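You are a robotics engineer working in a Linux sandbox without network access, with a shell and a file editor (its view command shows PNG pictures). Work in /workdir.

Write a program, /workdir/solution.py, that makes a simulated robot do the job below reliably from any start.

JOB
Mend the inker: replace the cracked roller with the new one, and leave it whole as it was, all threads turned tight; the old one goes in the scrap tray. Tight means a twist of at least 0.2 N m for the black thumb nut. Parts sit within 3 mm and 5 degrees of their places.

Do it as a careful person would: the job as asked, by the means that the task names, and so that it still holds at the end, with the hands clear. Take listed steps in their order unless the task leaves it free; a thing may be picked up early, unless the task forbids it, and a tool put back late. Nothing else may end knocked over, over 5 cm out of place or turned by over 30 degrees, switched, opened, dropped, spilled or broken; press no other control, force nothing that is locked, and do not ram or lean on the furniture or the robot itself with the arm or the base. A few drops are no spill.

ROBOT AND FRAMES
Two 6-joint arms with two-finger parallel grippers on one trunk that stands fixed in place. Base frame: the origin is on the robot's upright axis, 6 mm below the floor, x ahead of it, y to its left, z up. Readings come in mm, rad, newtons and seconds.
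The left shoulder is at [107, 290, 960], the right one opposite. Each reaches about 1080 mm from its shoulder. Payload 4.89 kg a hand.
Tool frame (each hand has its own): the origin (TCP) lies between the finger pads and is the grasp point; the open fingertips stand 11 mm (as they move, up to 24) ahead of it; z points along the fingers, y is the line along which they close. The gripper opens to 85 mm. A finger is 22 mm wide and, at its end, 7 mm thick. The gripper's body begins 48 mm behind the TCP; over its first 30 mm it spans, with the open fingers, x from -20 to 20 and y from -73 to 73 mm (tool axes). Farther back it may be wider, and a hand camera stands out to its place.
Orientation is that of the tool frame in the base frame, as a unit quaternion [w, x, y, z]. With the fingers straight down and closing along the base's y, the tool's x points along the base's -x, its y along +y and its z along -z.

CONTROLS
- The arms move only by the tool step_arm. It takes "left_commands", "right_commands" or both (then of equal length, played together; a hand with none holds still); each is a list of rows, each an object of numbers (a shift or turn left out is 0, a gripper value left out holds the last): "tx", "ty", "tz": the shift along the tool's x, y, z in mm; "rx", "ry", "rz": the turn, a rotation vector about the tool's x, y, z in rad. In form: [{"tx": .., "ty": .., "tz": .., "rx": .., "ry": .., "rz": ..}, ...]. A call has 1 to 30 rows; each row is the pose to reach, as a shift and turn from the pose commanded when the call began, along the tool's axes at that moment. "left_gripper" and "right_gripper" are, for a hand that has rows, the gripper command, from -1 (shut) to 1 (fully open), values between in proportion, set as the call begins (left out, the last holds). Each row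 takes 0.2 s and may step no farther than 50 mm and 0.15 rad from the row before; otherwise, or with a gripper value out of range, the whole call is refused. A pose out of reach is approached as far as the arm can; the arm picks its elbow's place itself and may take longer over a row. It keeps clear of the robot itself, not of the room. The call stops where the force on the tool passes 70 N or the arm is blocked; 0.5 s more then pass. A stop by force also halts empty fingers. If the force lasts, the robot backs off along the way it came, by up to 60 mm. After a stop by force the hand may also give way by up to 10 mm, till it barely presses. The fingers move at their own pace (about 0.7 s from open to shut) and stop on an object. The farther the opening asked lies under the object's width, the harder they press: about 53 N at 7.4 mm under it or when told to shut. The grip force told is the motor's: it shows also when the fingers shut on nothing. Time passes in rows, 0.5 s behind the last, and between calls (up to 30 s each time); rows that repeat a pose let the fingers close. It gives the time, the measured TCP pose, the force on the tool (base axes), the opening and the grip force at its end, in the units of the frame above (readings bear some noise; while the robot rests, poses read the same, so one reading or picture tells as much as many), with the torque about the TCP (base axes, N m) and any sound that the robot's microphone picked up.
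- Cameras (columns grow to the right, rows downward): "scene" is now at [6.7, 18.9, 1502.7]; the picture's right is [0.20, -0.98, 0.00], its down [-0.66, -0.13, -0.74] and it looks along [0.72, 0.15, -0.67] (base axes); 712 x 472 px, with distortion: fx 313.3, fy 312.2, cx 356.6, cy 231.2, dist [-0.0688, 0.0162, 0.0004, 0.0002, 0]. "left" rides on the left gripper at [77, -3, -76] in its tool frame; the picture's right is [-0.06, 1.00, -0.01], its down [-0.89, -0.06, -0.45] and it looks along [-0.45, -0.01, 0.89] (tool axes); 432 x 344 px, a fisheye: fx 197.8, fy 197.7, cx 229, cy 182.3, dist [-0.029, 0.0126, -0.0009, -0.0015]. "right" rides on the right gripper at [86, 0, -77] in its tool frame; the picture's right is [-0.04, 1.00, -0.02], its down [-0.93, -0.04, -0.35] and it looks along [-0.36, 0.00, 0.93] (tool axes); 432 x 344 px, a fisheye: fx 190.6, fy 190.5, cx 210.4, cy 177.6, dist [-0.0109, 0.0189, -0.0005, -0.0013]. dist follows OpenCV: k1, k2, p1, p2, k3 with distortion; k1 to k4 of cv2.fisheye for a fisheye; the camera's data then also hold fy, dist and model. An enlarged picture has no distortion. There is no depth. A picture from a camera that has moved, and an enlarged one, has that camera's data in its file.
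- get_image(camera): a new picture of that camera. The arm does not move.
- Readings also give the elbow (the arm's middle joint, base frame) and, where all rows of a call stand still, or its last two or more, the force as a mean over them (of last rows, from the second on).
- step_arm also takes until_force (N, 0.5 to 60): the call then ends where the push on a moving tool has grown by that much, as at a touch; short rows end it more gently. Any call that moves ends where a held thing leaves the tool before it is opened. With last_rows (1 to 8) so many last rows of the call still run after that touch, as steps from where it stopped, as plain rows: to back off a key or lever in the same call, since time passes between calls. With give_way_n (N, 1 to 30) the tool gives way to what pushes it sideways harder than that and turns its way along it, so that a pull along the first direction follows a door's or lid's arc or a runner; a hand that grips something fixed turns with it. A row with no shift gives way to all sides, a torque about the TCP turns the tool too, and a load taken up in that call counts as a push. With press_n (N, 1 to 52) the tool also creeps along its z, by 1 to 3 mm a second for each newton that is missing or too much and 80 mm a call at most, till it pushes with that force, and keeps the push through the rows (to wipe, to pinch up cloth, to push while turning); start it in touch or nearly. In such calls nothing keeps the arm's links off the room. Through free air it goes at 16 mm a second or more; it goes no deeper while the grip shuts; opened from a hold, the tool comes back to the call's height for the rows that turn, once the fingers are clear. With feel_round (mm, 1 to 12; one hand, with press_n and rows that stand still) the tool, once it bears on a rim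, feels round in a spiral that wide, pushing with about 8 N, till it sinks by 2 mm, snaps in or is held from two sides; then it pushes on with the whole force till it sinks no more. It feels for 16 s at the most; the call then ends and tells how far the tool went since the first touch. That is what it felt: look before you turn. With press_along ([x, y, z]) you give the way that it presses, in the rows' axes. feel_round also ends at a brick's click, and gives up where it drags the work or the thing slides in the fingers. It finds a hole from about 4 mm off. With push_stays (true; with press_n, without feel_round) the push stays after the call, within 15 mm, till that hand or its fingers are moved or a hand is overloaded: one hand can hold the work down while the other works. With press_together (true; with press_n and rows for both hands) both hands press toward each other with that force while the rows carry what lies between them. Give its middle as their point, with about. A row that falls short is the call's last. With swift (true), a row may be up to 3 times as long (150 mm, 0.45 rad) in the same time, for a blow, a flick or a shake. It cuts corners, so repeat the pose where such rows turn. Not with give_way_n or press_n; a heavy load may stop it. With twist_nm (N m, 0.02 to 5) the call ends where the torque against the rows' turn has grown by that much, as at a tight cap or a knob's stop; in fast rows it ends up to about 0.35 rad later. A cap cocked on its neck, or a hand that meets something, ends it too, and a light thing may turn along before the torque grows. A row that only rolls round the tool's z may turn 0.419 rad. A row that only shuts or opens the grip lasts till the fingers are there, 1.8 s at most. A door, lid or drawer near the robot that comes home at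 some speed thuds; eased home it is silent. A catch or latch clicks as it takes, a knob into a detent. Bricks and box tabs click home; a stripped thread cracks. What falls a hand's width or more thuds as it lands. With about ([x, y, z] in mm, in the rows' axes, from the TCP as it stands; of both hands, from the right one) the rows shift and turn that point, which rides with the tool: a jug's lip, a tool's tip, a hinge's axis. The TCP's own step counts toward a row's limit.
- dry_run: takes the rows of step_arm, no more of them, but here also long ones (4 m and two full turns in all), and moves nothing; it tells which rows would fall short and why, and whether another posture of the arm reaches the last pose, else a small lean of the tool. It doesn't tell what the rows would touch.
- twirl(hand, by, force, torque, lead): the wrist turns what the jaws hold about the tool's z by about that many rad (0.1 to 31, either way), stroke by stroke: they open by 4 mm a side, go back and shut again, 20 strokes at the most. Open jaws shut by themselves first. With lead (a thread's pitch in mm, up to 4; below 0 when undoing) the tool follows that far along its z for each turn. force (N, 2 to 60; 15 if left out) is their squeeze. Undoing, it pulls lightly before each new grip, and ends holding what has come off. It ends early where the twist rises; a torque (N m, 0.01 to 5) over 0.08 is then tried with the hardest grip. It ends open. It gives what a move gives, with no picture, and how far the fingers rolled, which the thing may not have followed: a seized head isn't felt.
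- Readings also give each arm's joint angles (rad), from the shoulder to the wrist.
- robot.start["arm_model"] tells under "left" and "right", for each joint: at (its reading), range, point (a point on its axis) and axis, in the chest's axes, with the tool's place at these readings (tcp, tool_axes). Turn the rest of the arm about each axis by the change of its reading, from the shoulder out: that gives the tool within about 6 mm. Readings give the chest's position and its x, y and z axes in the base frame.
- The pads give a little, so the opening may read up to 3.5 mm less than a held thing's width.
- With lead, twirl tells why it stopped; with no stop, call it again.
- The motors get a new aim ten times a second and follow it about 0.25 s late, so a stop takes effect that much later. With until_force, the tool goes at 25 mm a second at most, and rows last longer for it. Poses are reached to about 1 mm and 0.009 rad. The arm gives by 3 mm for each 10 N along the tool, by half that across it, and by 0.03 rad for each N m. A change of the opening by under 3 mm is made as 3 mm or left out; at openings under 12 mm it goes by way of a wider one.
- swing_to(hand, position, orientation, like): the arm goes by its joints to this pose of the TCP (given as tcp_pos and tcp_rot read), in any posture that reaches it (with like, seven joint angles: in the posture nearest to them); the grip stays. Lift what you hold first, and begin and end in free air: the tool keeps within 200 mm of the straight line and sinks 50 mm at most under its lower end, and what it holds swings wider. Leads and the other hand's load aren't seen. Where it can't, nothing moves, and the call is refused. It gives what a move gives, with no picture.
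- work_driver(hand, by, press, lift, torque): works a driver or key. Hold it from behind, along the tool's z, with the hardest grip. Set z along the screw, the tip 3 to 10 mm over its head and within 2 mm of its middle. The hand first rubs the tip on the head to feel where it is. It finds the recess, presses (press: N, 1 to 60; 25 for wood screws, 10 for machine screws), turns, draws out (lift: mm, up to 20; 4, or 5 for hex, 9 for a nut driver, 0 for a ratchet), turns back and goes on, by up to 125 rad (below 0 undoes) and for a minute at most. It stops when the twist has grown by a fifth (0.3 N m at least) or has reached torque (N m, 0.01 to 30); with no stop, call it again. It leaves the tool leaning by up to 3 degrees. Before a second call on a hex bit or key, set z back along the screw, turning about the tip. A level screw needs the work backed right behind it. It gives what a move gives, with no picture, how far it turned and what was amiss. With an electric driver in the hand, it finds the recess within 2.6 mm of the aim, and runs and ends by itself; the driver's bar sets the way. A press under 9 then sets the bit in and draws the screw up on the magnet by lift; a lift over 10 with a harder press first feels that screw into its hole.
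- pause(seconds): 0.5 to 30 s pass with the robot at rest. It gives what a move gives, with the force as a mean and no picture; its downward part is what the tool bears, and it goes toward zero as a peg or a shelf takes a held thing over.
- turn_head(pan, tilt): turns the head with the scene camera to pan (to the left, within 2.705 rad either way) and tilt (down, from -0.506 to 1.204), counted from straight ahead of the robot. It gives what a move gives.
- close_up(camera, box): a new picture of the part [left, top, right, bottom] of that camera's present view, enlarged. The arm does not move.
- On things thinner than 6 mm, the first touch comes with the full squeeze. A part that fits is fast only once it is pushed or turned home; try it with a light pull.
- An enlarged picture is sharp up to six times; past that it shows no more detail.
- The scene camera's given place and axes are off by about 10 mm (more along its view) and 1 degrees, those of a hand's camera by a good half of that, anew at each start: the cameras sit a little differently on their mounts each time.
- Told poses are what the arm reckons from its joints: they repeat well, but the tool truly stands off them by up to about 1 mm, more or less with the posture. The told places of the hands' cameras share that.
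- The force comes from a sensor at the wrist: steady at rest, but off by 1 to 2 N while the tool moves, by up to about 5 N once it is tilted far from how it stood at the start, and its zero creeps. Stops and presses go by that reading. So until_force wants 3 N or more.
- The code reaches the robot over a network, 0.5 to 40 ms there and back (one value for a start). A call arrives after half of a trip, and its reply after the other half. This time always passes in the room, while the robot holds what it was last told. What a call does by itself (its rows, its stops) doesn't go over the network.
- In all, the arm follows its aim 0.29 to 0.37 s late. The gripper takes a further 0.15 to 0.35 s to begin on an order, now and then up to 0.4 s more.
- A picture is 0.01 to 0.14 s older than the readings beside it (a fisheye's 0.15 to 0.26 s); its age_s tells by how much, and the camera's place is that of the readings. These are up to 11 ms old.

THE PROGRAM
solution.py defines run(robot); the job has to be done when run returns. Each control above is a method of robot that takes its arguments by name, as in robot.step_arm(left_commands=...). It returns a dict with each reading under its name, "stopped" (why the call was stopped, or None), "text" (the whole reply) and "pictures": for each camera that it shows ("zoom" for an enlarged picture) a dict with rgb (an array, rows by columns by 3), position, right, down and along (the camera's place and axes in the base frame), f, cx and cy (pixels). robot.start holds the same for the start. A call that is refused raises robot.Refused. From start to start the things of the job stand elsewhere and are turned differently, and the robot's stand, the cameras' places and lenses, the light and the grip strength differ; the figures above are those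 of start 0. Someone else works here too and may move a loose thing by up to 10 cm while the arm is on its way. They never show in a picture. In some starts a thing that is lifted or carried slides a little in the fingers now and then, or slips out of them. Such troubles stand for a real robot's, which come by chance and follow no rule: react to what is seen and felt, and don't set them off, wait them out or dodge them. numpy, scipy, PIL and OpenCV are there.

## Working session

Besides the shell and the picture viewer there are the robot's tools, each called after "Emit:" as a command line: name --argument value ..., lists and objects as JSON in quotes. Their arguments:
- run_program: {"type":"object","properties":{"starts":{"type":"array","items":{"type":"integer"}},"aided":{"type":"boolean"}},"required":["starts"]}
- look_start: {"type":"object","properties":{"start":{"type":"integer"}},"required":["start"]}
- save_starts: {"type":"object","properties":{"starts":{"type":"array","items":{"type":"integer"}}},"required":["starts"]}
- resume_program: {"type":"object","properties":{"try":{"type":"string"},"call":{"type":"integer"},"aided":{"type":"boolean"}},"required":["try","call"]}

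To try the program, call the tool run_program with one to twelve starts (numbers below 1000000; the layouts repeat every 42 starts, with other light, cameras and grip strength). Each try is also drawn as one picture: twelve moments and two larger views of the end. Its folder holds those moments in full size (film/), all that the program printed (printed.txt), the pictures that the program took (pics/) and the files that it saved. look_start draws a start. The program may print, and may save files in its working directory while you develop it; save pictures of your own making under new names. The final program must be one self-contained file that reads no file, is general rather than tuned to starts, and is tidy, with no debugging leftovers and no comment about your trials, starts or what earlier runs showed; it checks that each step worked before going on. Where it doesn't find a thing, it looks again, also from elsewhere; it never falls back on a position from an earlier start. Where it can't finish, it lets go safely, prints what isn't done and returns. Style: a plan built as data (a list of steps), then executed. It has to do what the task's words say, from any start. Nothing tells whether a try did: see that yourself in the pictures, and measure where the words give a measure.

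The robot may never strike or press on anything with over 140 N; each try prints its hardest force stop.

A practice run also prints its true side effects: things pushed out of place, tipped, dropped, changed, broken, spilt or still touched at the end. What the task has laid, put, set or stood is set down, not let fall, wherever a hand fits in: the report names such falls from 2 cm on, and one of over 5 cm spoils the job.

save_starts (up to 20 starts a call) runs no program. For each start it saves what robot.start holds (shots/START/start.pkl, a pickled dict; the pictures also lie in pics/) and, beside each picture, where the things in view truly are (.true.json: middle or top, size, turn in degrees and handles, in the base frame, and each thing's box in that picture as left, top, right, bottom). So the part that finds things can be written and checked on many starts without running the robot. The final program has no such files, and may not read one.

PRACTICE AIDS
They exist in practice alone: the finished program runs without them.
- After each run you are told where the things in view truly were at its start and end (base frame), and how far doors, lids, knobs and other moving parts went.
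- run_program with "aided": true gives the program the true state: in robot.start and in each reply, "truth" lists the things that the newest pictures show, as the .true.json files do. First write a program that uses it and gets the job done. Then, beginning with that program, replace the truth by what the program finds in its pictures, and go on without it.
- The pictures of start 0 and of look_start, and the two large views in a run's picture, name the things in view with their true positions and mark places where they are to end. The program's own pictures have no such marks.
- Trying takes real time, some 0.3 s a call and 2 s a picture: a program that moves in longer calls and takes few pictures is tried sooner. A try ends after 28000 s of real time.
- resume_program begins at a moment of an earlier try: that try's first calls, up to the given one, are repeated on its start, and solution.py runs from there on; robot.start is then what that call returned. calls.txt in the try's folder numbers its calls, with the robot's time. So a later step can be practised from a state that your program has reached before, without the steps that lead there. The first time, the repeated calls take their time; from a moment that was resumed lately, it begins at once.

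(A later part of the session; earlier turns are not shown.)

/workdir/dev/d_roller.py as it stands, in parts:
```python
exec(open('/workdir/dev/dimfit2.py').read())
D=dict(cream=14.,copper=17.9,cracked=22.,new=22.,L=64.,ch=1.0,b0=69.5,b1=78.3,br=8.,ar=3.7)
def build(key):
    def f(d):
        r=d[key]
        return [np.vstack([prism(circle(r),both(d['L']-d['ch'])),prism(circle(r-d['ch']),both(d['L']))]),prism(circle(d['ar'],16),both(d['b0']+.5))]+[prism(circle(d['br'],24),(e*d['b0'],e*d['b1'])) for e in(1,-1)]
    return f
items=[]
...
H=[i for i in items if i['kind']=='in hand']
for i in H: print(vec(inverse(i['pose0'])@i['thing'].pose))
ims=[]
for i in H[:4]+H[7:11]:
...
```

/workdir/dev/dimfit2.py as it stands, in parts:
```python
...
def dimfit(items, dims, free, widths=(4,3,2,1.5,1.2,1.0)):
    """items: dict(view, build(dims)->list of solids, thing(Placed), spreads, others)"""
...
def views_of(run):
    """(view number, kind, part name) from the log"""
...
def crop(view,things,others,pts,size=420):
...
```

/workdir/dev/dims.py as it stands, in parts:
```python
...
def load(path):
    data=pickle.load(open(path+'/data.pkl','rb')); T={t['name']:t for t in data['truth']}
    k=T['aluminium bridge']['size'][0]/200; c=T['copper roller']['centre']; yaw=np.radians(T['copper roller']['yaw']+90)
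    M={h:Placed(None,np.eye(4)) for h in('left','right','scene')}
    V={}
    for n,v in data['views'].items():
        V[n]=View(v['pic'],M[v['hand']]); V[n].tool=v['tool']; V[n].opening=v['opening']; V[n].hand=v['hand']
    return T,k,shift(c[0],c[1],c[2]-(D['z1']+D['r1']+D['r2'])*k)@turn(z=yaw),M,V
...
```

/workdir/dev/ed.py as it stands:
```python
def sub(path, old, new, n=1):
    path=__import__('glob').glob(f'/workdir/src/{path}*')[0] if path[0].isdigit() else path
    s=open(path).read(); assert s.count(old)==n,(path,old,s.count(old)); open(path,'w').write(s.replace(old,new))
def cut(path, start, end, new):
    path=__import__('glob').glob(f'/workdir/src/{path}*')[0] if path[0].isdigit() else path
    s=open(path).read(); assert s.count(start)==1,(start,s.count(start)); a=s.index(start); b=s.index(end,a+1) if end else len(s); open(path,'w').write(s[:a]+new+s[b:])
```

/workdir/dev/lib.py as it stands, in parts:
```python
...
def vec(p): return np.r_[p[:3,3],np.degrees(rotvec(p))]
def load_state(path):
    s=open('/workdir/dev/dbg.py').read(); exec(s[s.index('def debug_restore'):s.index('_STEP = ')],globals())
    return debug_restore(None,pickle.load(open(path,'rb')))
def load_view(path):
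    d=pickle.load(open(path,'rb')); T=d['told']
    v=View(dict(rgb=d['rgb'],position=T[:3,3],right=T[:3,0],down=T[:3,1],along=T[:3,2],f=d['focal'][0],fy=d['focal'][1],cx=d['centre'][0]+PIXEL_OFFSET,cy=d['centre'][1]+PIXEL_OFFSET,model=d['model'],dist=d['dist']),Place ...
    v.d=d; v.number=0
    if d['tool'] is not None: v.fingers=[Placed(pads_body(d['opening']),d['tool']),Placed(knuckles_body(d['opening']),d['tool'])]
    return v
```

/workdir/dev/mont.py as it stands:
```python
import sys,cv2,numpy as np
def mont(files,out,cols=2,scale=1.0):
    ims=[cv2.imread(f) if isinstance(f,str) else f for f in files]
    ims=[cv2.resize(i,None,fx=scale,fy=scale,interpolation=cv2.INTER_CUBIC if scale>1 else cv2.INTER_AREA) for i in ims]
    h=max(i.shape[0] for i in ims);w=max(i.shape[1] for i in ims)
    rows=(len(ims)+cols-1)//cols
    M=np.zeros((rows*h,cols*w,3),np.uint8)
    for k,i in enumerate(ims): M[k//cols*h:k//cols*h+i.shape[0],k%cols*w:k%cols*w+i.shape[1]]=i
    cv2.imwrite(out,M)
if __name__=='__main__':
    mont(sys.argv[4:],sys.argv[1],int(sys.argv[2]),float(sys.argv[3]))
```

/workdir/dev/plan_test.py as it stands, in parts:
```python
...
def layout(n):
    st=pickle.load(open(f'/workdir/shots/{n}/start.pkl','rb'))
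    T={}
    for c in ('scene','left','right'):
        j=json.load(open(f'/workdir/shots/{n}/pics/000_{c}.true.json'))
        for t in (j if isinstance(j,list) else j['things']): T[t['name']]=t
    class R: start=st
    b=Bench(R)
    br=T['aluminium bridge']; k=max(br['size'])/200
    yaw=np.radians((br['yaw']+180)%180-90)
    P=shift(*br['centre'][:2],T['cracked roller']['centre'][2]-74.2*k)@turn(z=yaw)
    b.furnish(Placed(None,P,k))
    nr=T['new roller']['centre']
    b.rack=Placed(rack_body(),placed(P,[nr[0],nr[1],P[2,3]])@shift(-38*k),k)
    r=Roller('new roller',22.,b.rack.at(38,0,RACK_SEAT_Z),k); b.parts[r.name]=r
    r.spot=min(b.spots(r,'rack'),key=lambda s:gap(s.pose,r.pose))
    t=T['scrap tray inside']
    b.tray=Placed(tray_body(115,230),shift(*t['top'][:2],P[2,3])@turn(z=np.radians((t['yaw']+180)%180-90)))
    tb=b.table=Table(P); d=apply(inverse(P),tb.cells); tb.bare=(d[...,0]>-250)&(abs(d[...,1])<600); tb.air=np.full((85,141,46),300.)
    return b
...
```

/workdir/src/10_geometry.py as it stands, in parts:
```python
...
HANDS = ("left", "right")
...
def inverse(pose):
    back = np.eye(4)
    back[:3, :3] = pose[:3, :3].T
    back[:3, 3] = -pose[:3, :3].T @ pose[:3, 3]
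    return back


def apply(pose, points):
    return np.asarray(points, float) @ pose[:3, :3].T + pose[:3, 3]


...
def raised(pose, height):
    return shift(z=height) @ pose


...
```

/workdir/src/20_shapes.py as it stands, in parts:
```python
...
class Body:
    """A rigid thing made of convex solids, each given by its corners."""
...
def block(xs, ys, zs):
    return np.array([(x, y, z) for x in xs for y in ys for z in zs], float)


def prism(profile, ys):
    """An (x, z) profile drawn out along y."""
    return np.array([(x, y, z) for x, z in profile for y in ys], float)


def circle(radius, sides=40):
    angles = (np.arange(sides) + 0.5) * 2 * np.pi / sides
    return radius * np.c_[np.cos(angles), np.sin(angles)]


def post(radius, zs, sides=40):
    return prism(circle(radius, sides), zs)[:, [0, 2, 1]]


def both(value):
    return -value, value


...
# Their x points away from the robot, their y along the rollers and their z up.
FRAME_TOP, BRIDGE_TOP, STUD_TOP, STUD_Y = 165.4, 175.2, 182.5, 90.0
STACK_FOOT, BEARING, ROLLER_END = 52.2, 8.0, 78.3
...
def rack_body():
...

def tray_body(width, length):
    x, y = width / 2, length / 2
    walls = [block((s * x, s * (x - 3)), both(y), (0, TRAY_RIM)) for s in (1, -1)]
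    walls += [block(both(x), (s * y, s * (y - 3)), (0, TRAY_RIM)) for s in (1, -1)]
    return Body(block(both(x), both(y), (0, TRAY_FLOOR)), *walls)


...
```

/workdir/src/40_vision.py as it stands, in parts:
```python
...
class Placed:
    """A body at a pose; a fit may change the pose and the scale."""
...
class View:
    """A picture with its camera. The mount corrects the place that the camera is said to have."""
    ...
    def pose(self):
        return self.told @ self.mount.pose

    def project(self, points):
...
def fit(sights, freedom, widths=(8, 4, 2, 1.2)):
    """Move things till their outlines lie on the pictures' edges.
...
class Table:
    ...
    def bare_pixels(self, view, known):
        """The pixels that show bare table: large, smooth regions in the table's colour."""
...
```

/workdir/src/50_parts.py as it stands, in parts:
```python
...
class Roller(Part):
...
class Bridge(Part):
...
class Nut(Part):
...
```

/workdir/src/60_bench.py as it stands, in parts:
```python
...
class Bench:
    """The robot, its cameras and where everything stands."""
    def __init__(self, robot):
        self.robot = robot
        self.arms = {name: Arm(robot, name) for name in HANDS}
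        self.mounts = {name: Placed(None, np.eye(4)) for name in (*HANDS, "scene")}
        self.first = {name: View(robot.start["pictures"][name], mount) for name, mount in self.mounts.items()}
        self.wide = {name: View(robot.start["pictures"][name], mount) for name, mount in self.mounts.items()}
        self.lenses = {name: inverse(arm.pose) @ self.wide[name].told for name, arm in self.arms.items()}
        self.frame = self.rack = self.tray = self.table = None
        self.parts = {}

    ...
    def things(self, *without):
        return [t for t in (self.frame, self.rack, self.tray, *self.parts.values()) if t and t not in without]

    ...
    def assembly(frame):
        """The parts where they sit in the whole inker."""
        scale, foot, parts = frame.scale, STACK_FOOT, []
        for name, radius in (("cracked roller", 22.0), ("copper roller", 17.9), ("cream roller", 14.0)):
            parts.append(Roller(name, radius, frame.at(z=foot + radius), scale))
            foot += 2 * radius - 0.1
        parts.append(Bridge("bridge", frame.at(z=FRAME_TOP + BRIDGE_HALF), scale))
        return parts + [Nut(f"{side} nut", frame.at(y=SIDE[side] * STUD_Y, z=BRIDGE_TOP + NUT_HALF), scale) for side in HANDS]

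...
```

View /workdir/pics/m.png

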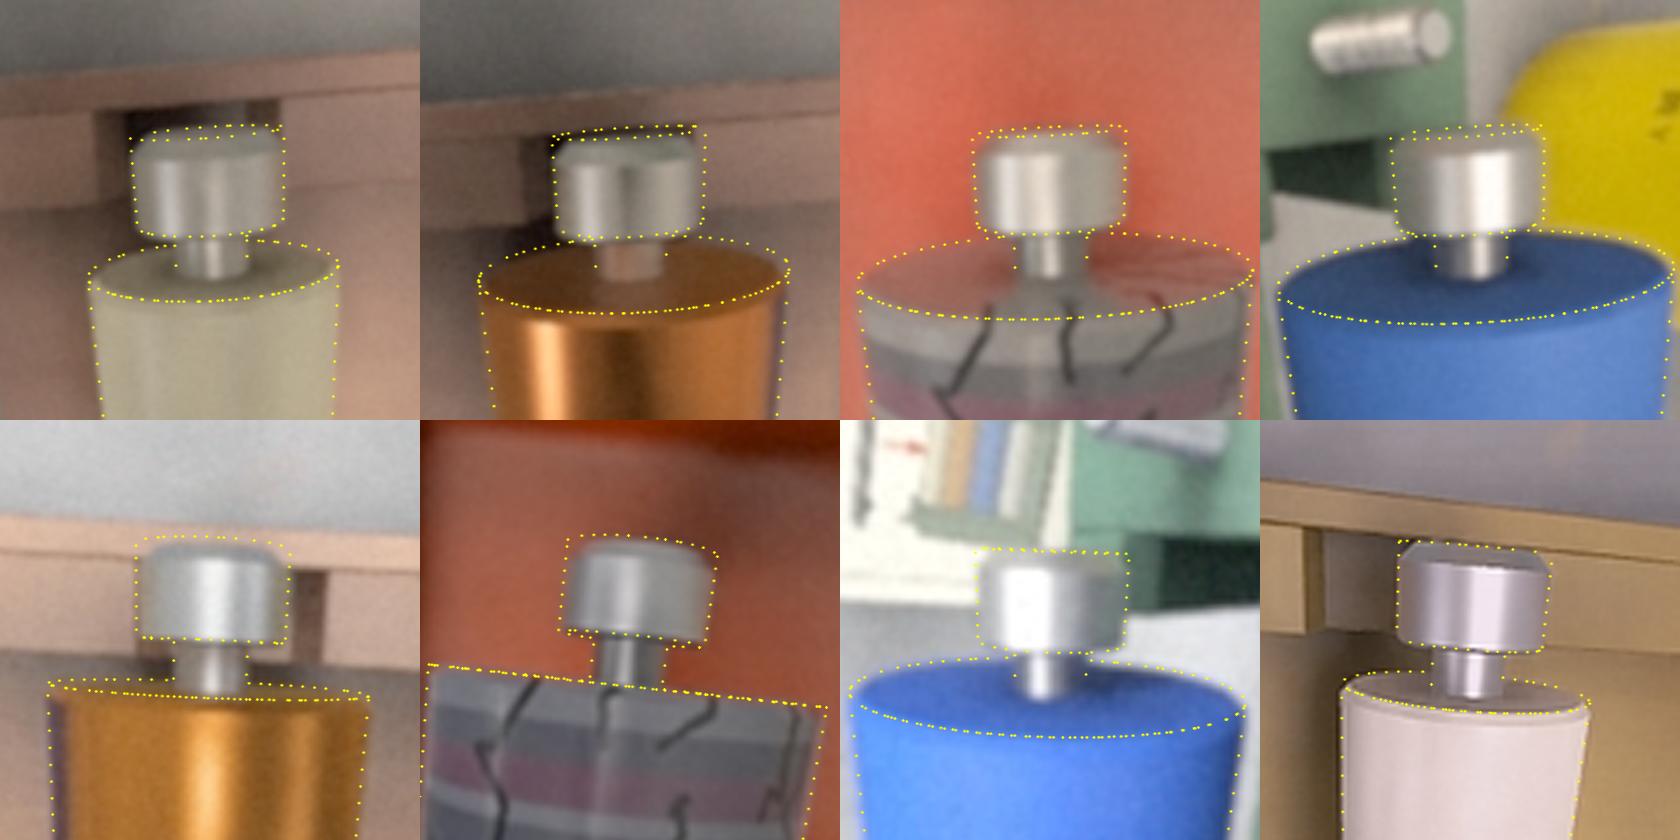

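```bash
cd /workdir && python3 - <<'EOF'
exec(open('/workdir/dev/ed.py').read())
p='/workdir/dev/d_roller.py'
cut(p,"        return [np.vstack([prism(circle(r)","    return f","""        body=np.vstack([prism(circle(r),both(d['Lc']-d['ch'])),prism(circle(r-d['ch']),both(d['Lc']))]) if key=='cream' else prism(circle(r),both(d['L']))
        return [body,prism(circle(d['ar'],16),both(d['b0']+.5))]+[np.vstack([prism(circle(d['br'],24),(e*d['b0'],e*d['bc'])),prism(circle(d['br2'],24),(e*d['b1'],))]) for e in(1,-1)]
""")
sub(p,"b0=69.5,b1=78.3,br=8.,ar=3.7","b0=68.5,b1=77.6,br=8.,ar=4.,bc=75.6,br2=6.,Lc=63.5")
sub(p,"for i in H: print(vec(inverse(i['pose0'])@i['thing'].pose))\n","")
EOF
python3 dev/d_roller.py
cat > dev/d_frame.py <<'EOF'
exec(open('/workdir/dev/dimfit2.py').read())
D=dict(bx=55.,by=125.,bz=11.2,sr=18.2,sz=34.1,x0=44.7,x1=22.1,top=165.4,y0=68.,y1=79.8,y2=100.,s0=8.6,s1=12.,sh=6.,r=2.9,r2=2.2,st=187.,sc=1.,sy=90.)
def build(d):
    g=type('G',(),d)
    solids=[block(both(g.bx),both(g.by),(0,g.bz)),prism(circle(g.sr),both(64))+[0,0,g.sz]]
    for end in(1,-1):
        solids.append(prism([(-g.x0,g.bz),(g.x0,g.bz),(-g.x1,g.top),(g.x1,g.top)],(end*g.y1,end*g.y2)))
        cheek=np.array([(g.x0,g.bz),(g.s0,g.bz),(g.s0,g.top-g.sh),(g.s1,g.top),(g.x1,g.top)])
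        solids+=[prism(cheek*[f,1],(end*g.y0,end*g.y1)) for f in(1,-1)]
        solids.append(np.vstack([post(g.r,(g.top,g.st-g.sc),20),post(g.r2,(g.st,),20)])+[0,end*g.sy,0])
    return solids
R={'cream roller':14.1,'copper roller':17.8,'cracked roller':22,'new roller':22}
def parts_of(v):
    return {n:(Roller(n,R[n],*s) if n in R else Bridge(n,*s) if n=='bridge' else Nut(n,*s)) for n,s in v.d['parts'].items()}
items=[]
for run in('012_start0','012_start29','012_start38'):
    for n,kind,name in [(7,'',''),(8,'',''),(13,'',''),(14,'','')]+views_of(run):
        v=load_view(f'/workdir/runs/{run}/v{n:03d}.pkl'); last=pickle.load(open(f'/workdir/runs/{run}/s00.pkl','rb'))
        v.mount.pose=last['mounts'][v.d['camera']]
        F,k=last['frame']
        if name and ('roller' not in name or np.linalg.norm((v.d['tool']-F)[:2,3])>90): continue
        t=Placed(Body(*build(D)),F,k); oth=v.fingers+(list(parts_of(v).values()) or Bench.assembly(t))
        items.append(dict(view=v,build=build,thing=t,spreads=(1,1,.5,0.002,0.002,.003,0),others=oth,run=run,name=name,kind=kind))
dimfit(items,D,list(D),(6,4,3,2,1.5,1.2,1))
ims=[]
for i in [i for i in items if i['name'] and (i['kind']=='in hand' or i['name'][:2]in('co',))][:8]:
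    t=i['thing']; e=np.sign(apply(inverse(t.pose),i['view'].pose[:3,3])[1])
    ims.append(crop(i['view'],[t],i['others'],apply(t.matrix,block(both(14),(e*68,e*96),(160,188)))))
mont(ims,'/workdir/pics/m.png',4)
for run in('012_start0','012_start29','012_start38'): dimfit([i for i in items if i['run']==run],dict(D),list(D),(1.5,1))
EOF
python3 dev/d_frame.py
```

```text
cream=14.12(0.03) copper=17.68(0.04) cracked=21.91(0.06) new=22.06(0.07) L=63.48(0.09) ch=-0.01(0.05) b0=68.54(0.10) b1=77.85(0.13) br=8.10(0.05) ar=4.09(0.08) bc=77.74(0.11) br2=4.74(2.72) Lc=63.51(0.10)
cream=14.20(0.09) copper=17.62(0.05) cracked=21.91(0.10) new=22.04(0.09) L=63.26(0.14) ch=0.00(0.07) b0=68.32(0.15) b1=77.69(3.00) br=8.18(0.07) ar=4.09(0.12) bc=77.74(0.16) br2=4.75(3.00) Lc=63.48(0.16)
cream=14.10(0.06) copper=17.56(0.07) cracked=21.93(0.09) new=22.04(0.10) L=63.54(0.15) ch=-0.02(0.09) b0=68.58(0.17) b1=77.93(0.20) br=8.11(0.08) ar=4.05(0.16) bc=77.80(0.18) br2=4.80(2.77) Lc=63.47(0.18)
cream=14.09(0.06) copper=17.75(0.07) cracked=21.91(3.00) new=22.06(3.00) L=63.43(0.20) ch=-0.02(0.09) b0=68.63(0.21) b1=77.67(0.25) br=8.00(0.09) ar=4.03(0.17) bc=77.53(0.23) br2=4.87(1.76) Lc=63.42(0.21)
cream=14.16(0.03) copper=17.62(0.04) cracked=21.91(0.06) new=22.03(0.07) L=63.33(0.09) ch=-0.01(0.05) b0=68.41(0.10) b1=77.79(0.17) br=8.12(0.05) ar=4.08(0.08) bc=77.75(0.11) br2=4.71(2.99) Lc=63.48(0.10)
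bx=54.95(0.06) by=125.47(0.12) bz=11.16(0.20) sr=17.67(0.15) sz=32.67(0.40) x0=44.64(0.06) x1=22.09(0.03) top=165.10(0.13) y0=68.28(0.06) y1=79.89(0.07) y2=100.02(0.08) s0=8.55(0.04) s1=11.62(0.04) sh=4.90(0.18) r=3.02(0.05) r2=2.05(0.03) st=186.84(0.40) sc=10.99(1.20) sy=90.36(0.09)
bx=54.90(0.09) by=125.62(0.18) bz=11.28(0.30) sr=17.95(0.20) sz=33.34(0.55) x0=44.52(0.09) x1=22.06(0.05) top=165.13(0.19) y0=68.30(0.10) y1=79.96(0.11) y2=100.10(0.13) s0=8.52(0.05) s1=11.61(0.06) sh=5.16(0.36) r=3.08(0.07) r2=2.06(0.04) st=186.64(0.48) sc=13.67(1.70) sy=90.43(0.13)
bx=55.00(0.11) by=125.33(0.21) bz=10.78(0.34) sr=17.83(0.30) sz=32.83(0.74) x0=44.74(0.12) x1=22.13(0.06) top=165.00(0.21) y0=68.32(0.11) y1=79.80(0.12) y2=100.02(0.15) s0=8.57(0.07) s1=11.62(0.07) sh=4.43(0.18) r=3.14(0.12) r2=2.02(0.09) st=186.94(0.76) sc=10.11(2.35) sy=90.72(0.20)
bx=54.99(0.12) by=124.89(0.20) bz=11.77(0.39) sr=17.36(0.30) sz=32.28(0.92) x0=44.86(0.12) x1=22.10(0.06) top=165.09(0.28) y0=68.37(0.12) y1=80.10(0.13) y2=99.94(0.16) s0=8.63(0.09) s1=11.65(0.09) sh=4.96(0.32) r=2.91(0.11) r2=1.99(0.09) st=186.41(0.91) sc=10.65(2.46) sy=90.58(0.19)
```

View /workdir/pics/m.png

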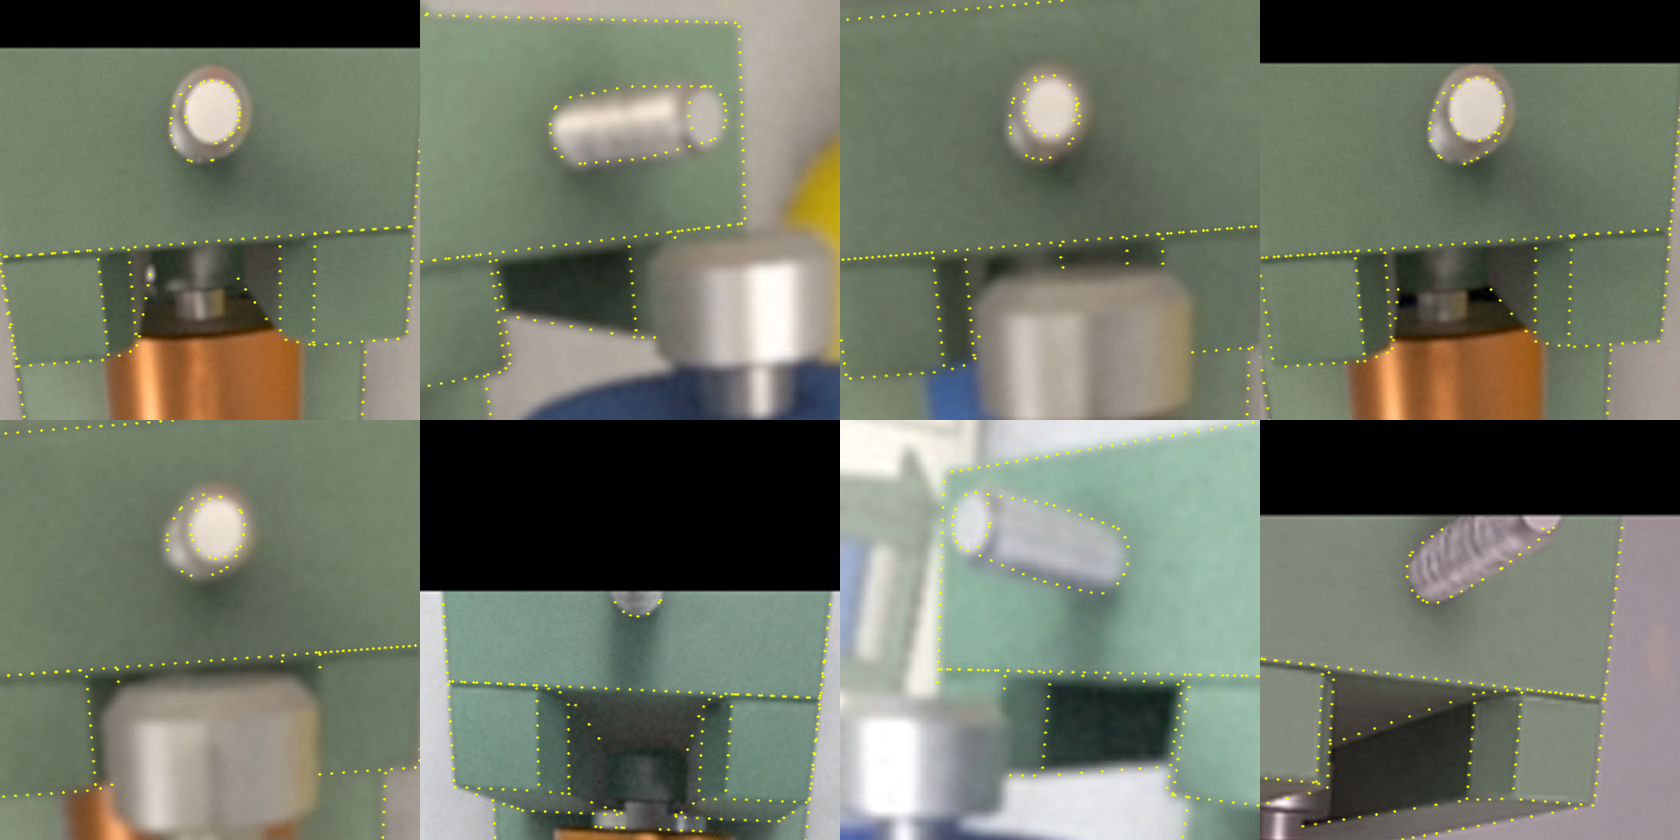

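```bash
cd /workdir && cat > dev/d_rest.py <<'EOF'
exec(open('/workdir/dev/dimfit2.py').read())
R={'cream roller':14.1,'copper roller':17.8,'cracked roller':22,'new roller':22}
def parts_of(v):
    return {n:(Roller(n,R[n],*s) if n in R else Bridge(n,*s) if n=='bridge' else Nut(n,*s)) for n,s in v.d['parts'].items()}
DB=dict(w=12.,L=100.,h=4.,hy=90.)
def bb(d): return [block(both(d['w']),both(d['L']),both(5))]+[post(d['h'],both(5.01),20)+[0,e*d['hy'],0] for e in(1,-1)]
DN=dict(r=13.35,z0=-3.,h=3.3)
def bn(d): return [post(d['r'],(d['z0'],8)),post(d['h'],(0,8.01),20)]
DR=dict(X=155.,Y=81.,fl=8.,Y2=85.,top=38.5,X2=151.,y0=68.,le=28.,n=13.,s1=38.,s2=114.,wall=38.5)
def br(d):
    g=type('G',(),d); solids=[block(both(g.X),both(g.Y),(0,g.fl))]
    stops=[-g.X2]+[s+x for s in(-g.s2,-g.s1,g.s1,g.s2) for x in both(g.n)]+[g.X2]
    for e in(1,-1):
        solids.append(block(both(g.X),(e*g.Y,e*g.Y2),(0,g.wall))); solids.append(block(both(g.X2),(e*g.y0,e*g.Y),(g.fl,g.le)))
        solids+=[block(stops[i:i+2],(e*g.y0,e*g.Y),(g.le,g.top)) for i in range(0,10,2)]
    return solids
IB=[];IN=[];IR=[]
for run in('012_start0','012_start29','012_start38'):
    last=pickle.load(open(f'/workdir/runs/{run}/s00.pkl','rb')); k=last['frame'][1]
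    for n,kind,name in [(16,'','')]+views_of(run):
        v=load_view(f'/workdir/runs/{run}/v{n:03d}.pkl'); P=parts_of(v); v.mount.pose=last['mounts'][v.d['camera']]
        fing=getattr(v,'fingers',[])
        if name=='bridge' or 'nut' in name:
            t=P[name]; sp=t.gripped if kind=='in hand' else t.loose
            if kind!='in hand' and t.pose[2,3]<800: t.pose=raised(t.pose,-1)
            fit([(v,[t],fing)],{t:sp})
            (IB if name=='bridge' else IN).append(dict(view=v,build=bb if name=='bridge' else bn,thing=t,spreads=sp,others=fing))
        elif n==16 or np.linalg.norm((v.d['tool']-last['rack'])[:2,3])<160:
            if n==16: P['n']=Roller('n',22,last['parts']['new roller'][0],k)
            t=Placed(rack_body(),raised(last['rack'],-1),k)
            IR.append(dict(view=v,build=br,thing=t,spreads=(3,3,.3,0,0,.005,0),others=fing+list(P.values())))
dimfit(IB,DB,list(DB)); dimfit(IN,DN,list(DN)); dimfit(IR,DR,[],(8,4,2)); dimfit(IR,DR,list(DR),(2,1.5,1,1))
ims=[]
for i in IB[:2]:
    t=i['thing']; e=np.sign(apply(inverse(t.pose),i['view'].pose[:3,3])[1])
    ims.append(crop(i['view'],[t],i['others'],apply(t.matrix,block(both(14),(e*75,e*103),(5,)))))
for i in [IN[-1],IN[-2]]: ims.append(crop(i['view'],[i['thing']],i['others'],apply(i['thing'].matrix,block(both(16),both(16),both(8)))))
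for i in IR[:1]+IR[2:4]+IR[-1:]: ims.append(crop(i['view'],[i['thing']],i['others'],apply(i['view'].pose,[[*((p-i['view'].centre)/i['view'].focal),1] for p in(np.zeros(2),i['view'].size)])))
mont(ims,'/workdir/pics/m.png',4)
EOF
python3 dev/d_rest.py
```

```text
w=11.85(0.04) L=99.91(0.33) h=4.03(0.05) hy=90.10(0.32)
r=13.26(0.02) z0=-2.98(0.05) h=3.32(0.02)

X=155.16(0.08) Y=81.11(0.04) fl=7.90(0.11) Y2=85.05(0.04) top=37.95(0.10) X2=151.88(0.14) y0=68.24(0.03) le=27.19(0.11) n=12.96(0.03) s1=38.23(0.05) s2=114.34(0.08) wall=37.98(0.10)
```

View /workdir/pics/m.png

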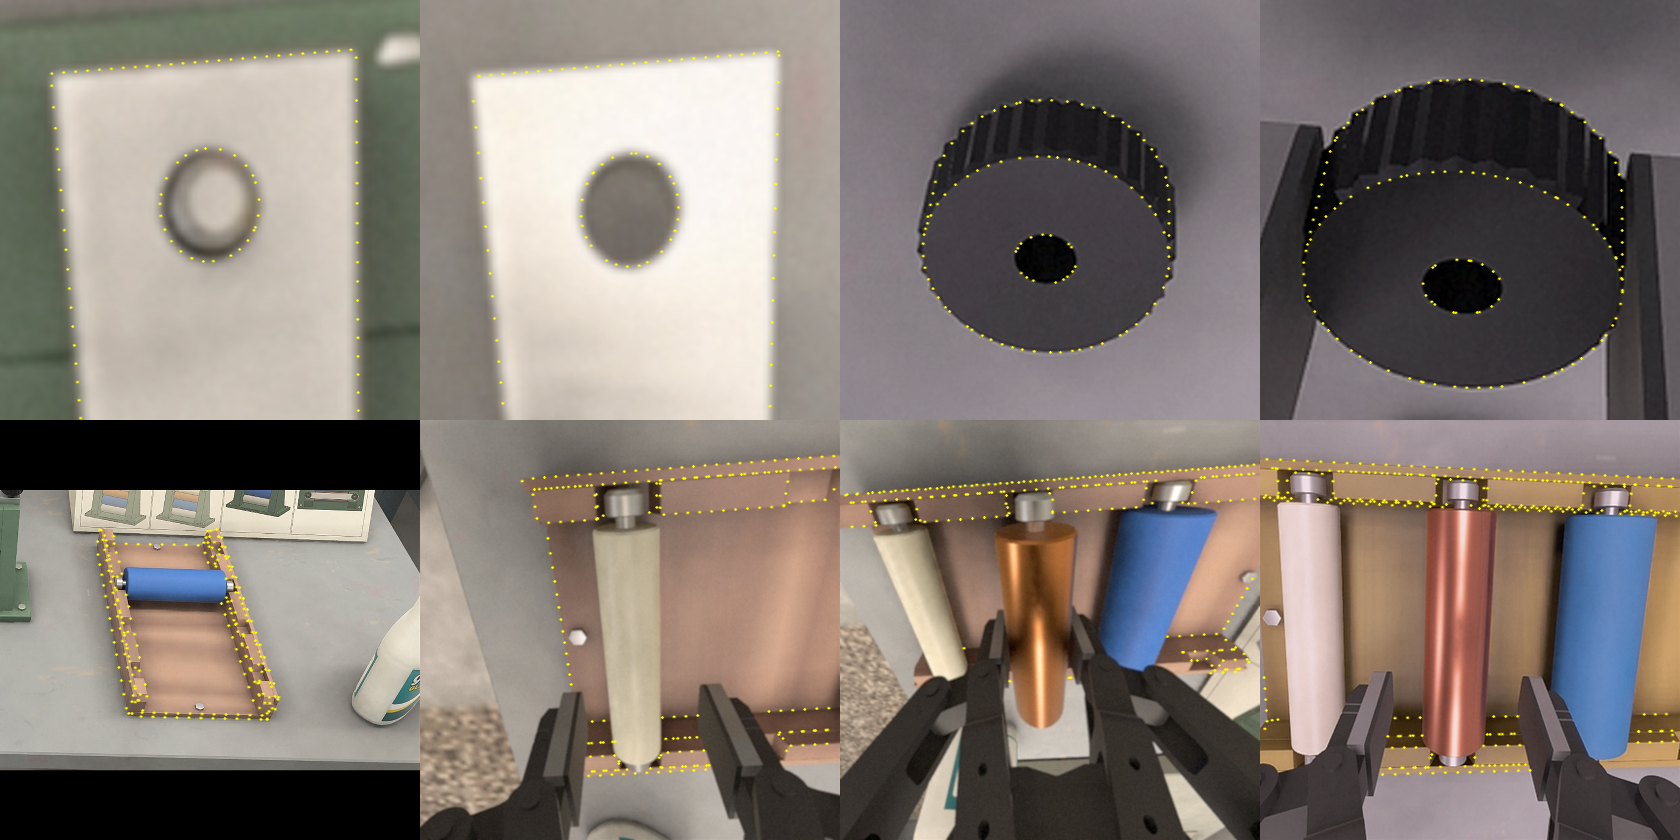

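```bash
cd /workdir && python3 - <<'EOF'
exec(open('/workdir/dev/ed.py').read())
cut('20','FRAME_TOP, BRIDGE_TOP, STUD_TOP, STUD_Y =','def tray_body','''FRAME_TOP, BRIDGE_TOP, STUD_TOP, STUD_Y = 166.2, 176.2, 187.8, 90.2
STACK_FOOT, BEARING = 53.3, 8.0
BRIDGE_HALF, BRIDGE_FOOT, NUT_HALF = 5.0, 15.2, 7.9
RACK_SEATS, RACK_SEAT_Z, RACK_TOP = (-114.2, -38.1, 38.1, 114.2), 35.7, 38.0
TRAY_RIM, TRAY_FLOOR = 41.0, 4.0
PITCH = 1.0


def frame_body():
    solids = [block(both(55), both(125.2), (0, 12)), prism(circle(18), both(63.5)) + [0, 0, 35]]
    for end in (1, -1):
        solids.append(prism([(-44.7, 12), (44.7, 12), (-22.1, FRAME_TOP), (22.1, FRAME_TOP)], (end * 79.9, end * 100)))
        cheek = np.array([(44.7, 12), (8.55, 12), (8.55, FRAME_TOP - 5), (11.6, FRAME_TOP), (22.1, FRAME_TOP)])
        solids += [prism(cheek * [face, 1], (end * 68.2, end * 79.9)) for face in (1, -1)]
        stud = np.vstack([post(3, (FRAME_TOP, STUD_TOP - 3), 20), post(2, (STUD_TOP,), 20)])
        solids.append(stud + [0, end * STUD_Y, 0])
    return Body(*solids)


def roller_body(radius):
    bearing = np.vstack([prism(circle(BEARING, 24), (68.5, 76)), prism(circle(BEARING - 2, 24), (77.8,))])
    return Body(prism(circle(radius), both(63.5)), prism(circle(4, 16), both(69)), bearing, bearing * [1, -1, 1])


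def bridge_body():
    solids = [block(both(11.9), both(100), both(BRIDGE_HALF))]
    for end in (1, -1):
        solids.append(block(both(7), (end * 70, end * 78), (-BRIDGE_FOOT, -BRIDGE_HALF)))
        solids.append(post(4, (BRIDGE_HALF - 1, BRIDGE_HALF + 0.01), 20) + [0, end * STUD_Y, 0])
    return Body(*solids)


def nut_body():
    return Body(post(13.3, (-3.1, NUT_HALF)), post(7, (-NUT_HALF, -3.1), 24), post(3.3, both(NUT_HALF + 0.01), 20))


def rack_body():
    solids = [block(both(155), both(81), (0, 8))]
    stops = [-152] + [seat + side for seat in RACK_SEATS for side in both(13)] + [152]
    for end in (1, -1):
        rail, ledge = (end * 68.2, end * 81), RACK_SEAT_Z - BEARING
        solids += [block(both(155), (end * 81, end * 85), (0, RACK_TOP)), block(both(152), rail, (8, ledge))]
        solids += [block(stops[i:i + 2], rail, (ledge, RACK_TOP)) for i in range(0, 10, 2)]
    return Body(*solids)


''')
sub('60','foot += 2 * radius - 0.1','foot += 2 * radius')
sub('60','("copper roller", 17.9), ("cream roller", 14.0)','("copper roller", 17.85), ("cream roller", 14.1)')
EOF
cat > dev/t4.py <<'EOF'
exec(open('/workdir/dev/lib.py').read())
ims=[]
for run in sys.argv[1:]:
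    b=load_state(f'/workdir/runs/{run}/s00.pkl')
    V=[load_view(f'/workdir/runs/{run}/v{n:03d}.pkl') for n in(2,4,9,10,15)]
    for v in V: v.mount=b.mounts[v.d['camera']]
    V+=[b.first[h] for h in HANDS]
    for v in V:
        m=b.table.bare_pixels(v,b.things()); im=v.rgb[...,::-1].copy(); im[m]=im[m]*.5+np.array([0,127,0]); ims.append(cv2.resize(im,(432,344)))
    ims.append(ims[-1]*0)
mont(ims,'/workdir/pics/m.png',4,1.0)
EOF
python3 dev/t4.py 012_start38 012_start29
```

```text
(no output)
```

View /workdir/pics/m.png

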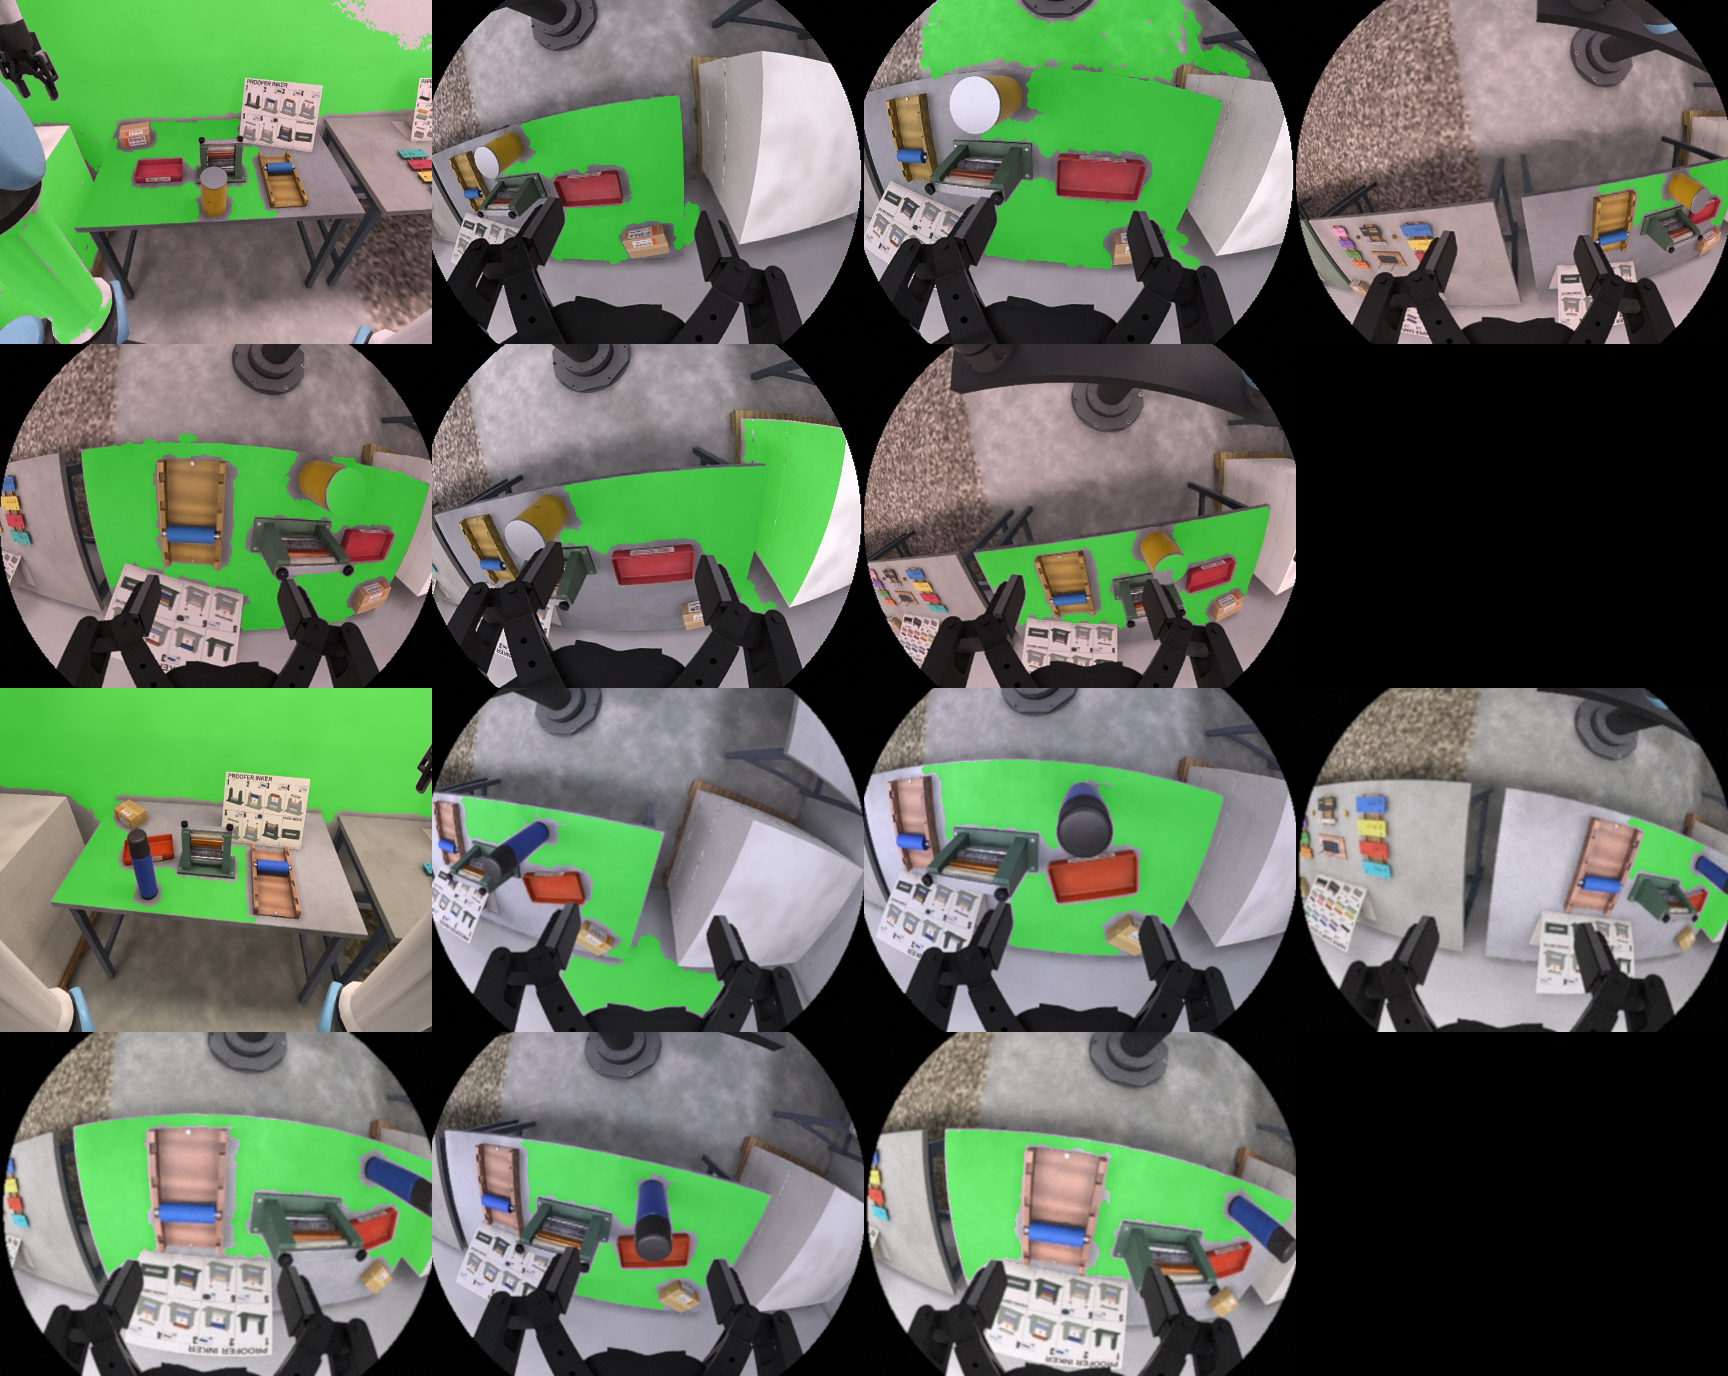

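```bash
cd /workdir && python3 - <<'EOF'
import json,numpy as np,collections
C=collections.defaultdict(list)
for n in range(60):
    T={}
    for c in ('scene','left','right'):
        j=json.load(open(f'shots/{n}/pics/000_{c}.true.json'))
        for t in (j if isinstance(j,list) else j['things']): T[t['name']]=t
    if 'aluminium bridge' not in T: continue
    b=T['aluminium bridge']; a=np.radians((b['yaw']+180)%180-90)
    for k,t in T.items():
        if any(w in k for w in('roller','bridge','nut','inside')) or 'centre' not in t: continue
        d=np.array(t['centre'][:2])-b['centre'][:2]; C[k].append((n,int(d@[np.cos(a),np.sin(a)]),int(d@[-np.sin(a),np.cos(a)]),t['size']))
for k,v in C.items(): print(k,len(v),v[0][3],[x[:3] for x in v][:8])
EOF
python3 - <<'EOF'
exec(open('/workdir/dev/lib.py').read())
import json
ims=[]
for n in range(60):
    st=pickle.load(open(f'/workdir/shots/{n}/start.pkl','rb')); T={}
    for c in ('scene','left','right'):
        j=json.load(open(f'/workdir/shots/{n}/pics/000_{c}.true.json'))
        for t in (j if isinstance(j,list) else j['things']): T[t['name']]=t
    b=T.get('cracked roller') or T.get('aluminium bridge')
    v=View(st['pictures']['scene'],Placed(None,np.eye(4))); c=v.project(np.array([*b['centre'][:2],780.]))
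    im=cv2.getRectSubPix(np.ascontiguousarray(v.rgb[...,::-1]),(400,170),(float(c[0]),float(c[1])+5)); im=cv2.resize(im,None,fx=.8,fy=.8,interpolation=cv2.INTER_AREA); cv2.putText(im,str(n),(2,14),0,.5,(0,0,255),1); ims.append(im)
mont(ims,'/workdir/pics/m.png',6)
EOF
```

```text
vacuum flask 6 [76.0, 76.0, 265.0] [(1, -115, 574), (9, -170, 316), (29, -163, 236), (35, -192, 203), (41, -198, 313), (58, -119, -83)]
scrap tray 7 [237.0, 113.0, 42.0] [(6, 40, 320), (16, 45, 318), (22, 25, 305), (48, 40, 320), (49, 14, 307), (55, 42, 308), (58, 45, 318)]
tall can with yellow ink 4 [114.0, 114.0, 152.0] [(14, -164, 357), (16, -177, 543), (28, -170, 451), (36, -159, 81)]
leather ink dabber 4 [56.0, 56.0, 100.0] [(20, -174, 148), (26, -162, 62), (34, -142, -287), (56, -168, 362)]
spray bottle 2 [111.0, 58.0, 270.0] [(33, -171, 247), (36, -158, -498)]
oil can 1 [186.0, 78.0, 186.0] [(51, -131, -524)]
```

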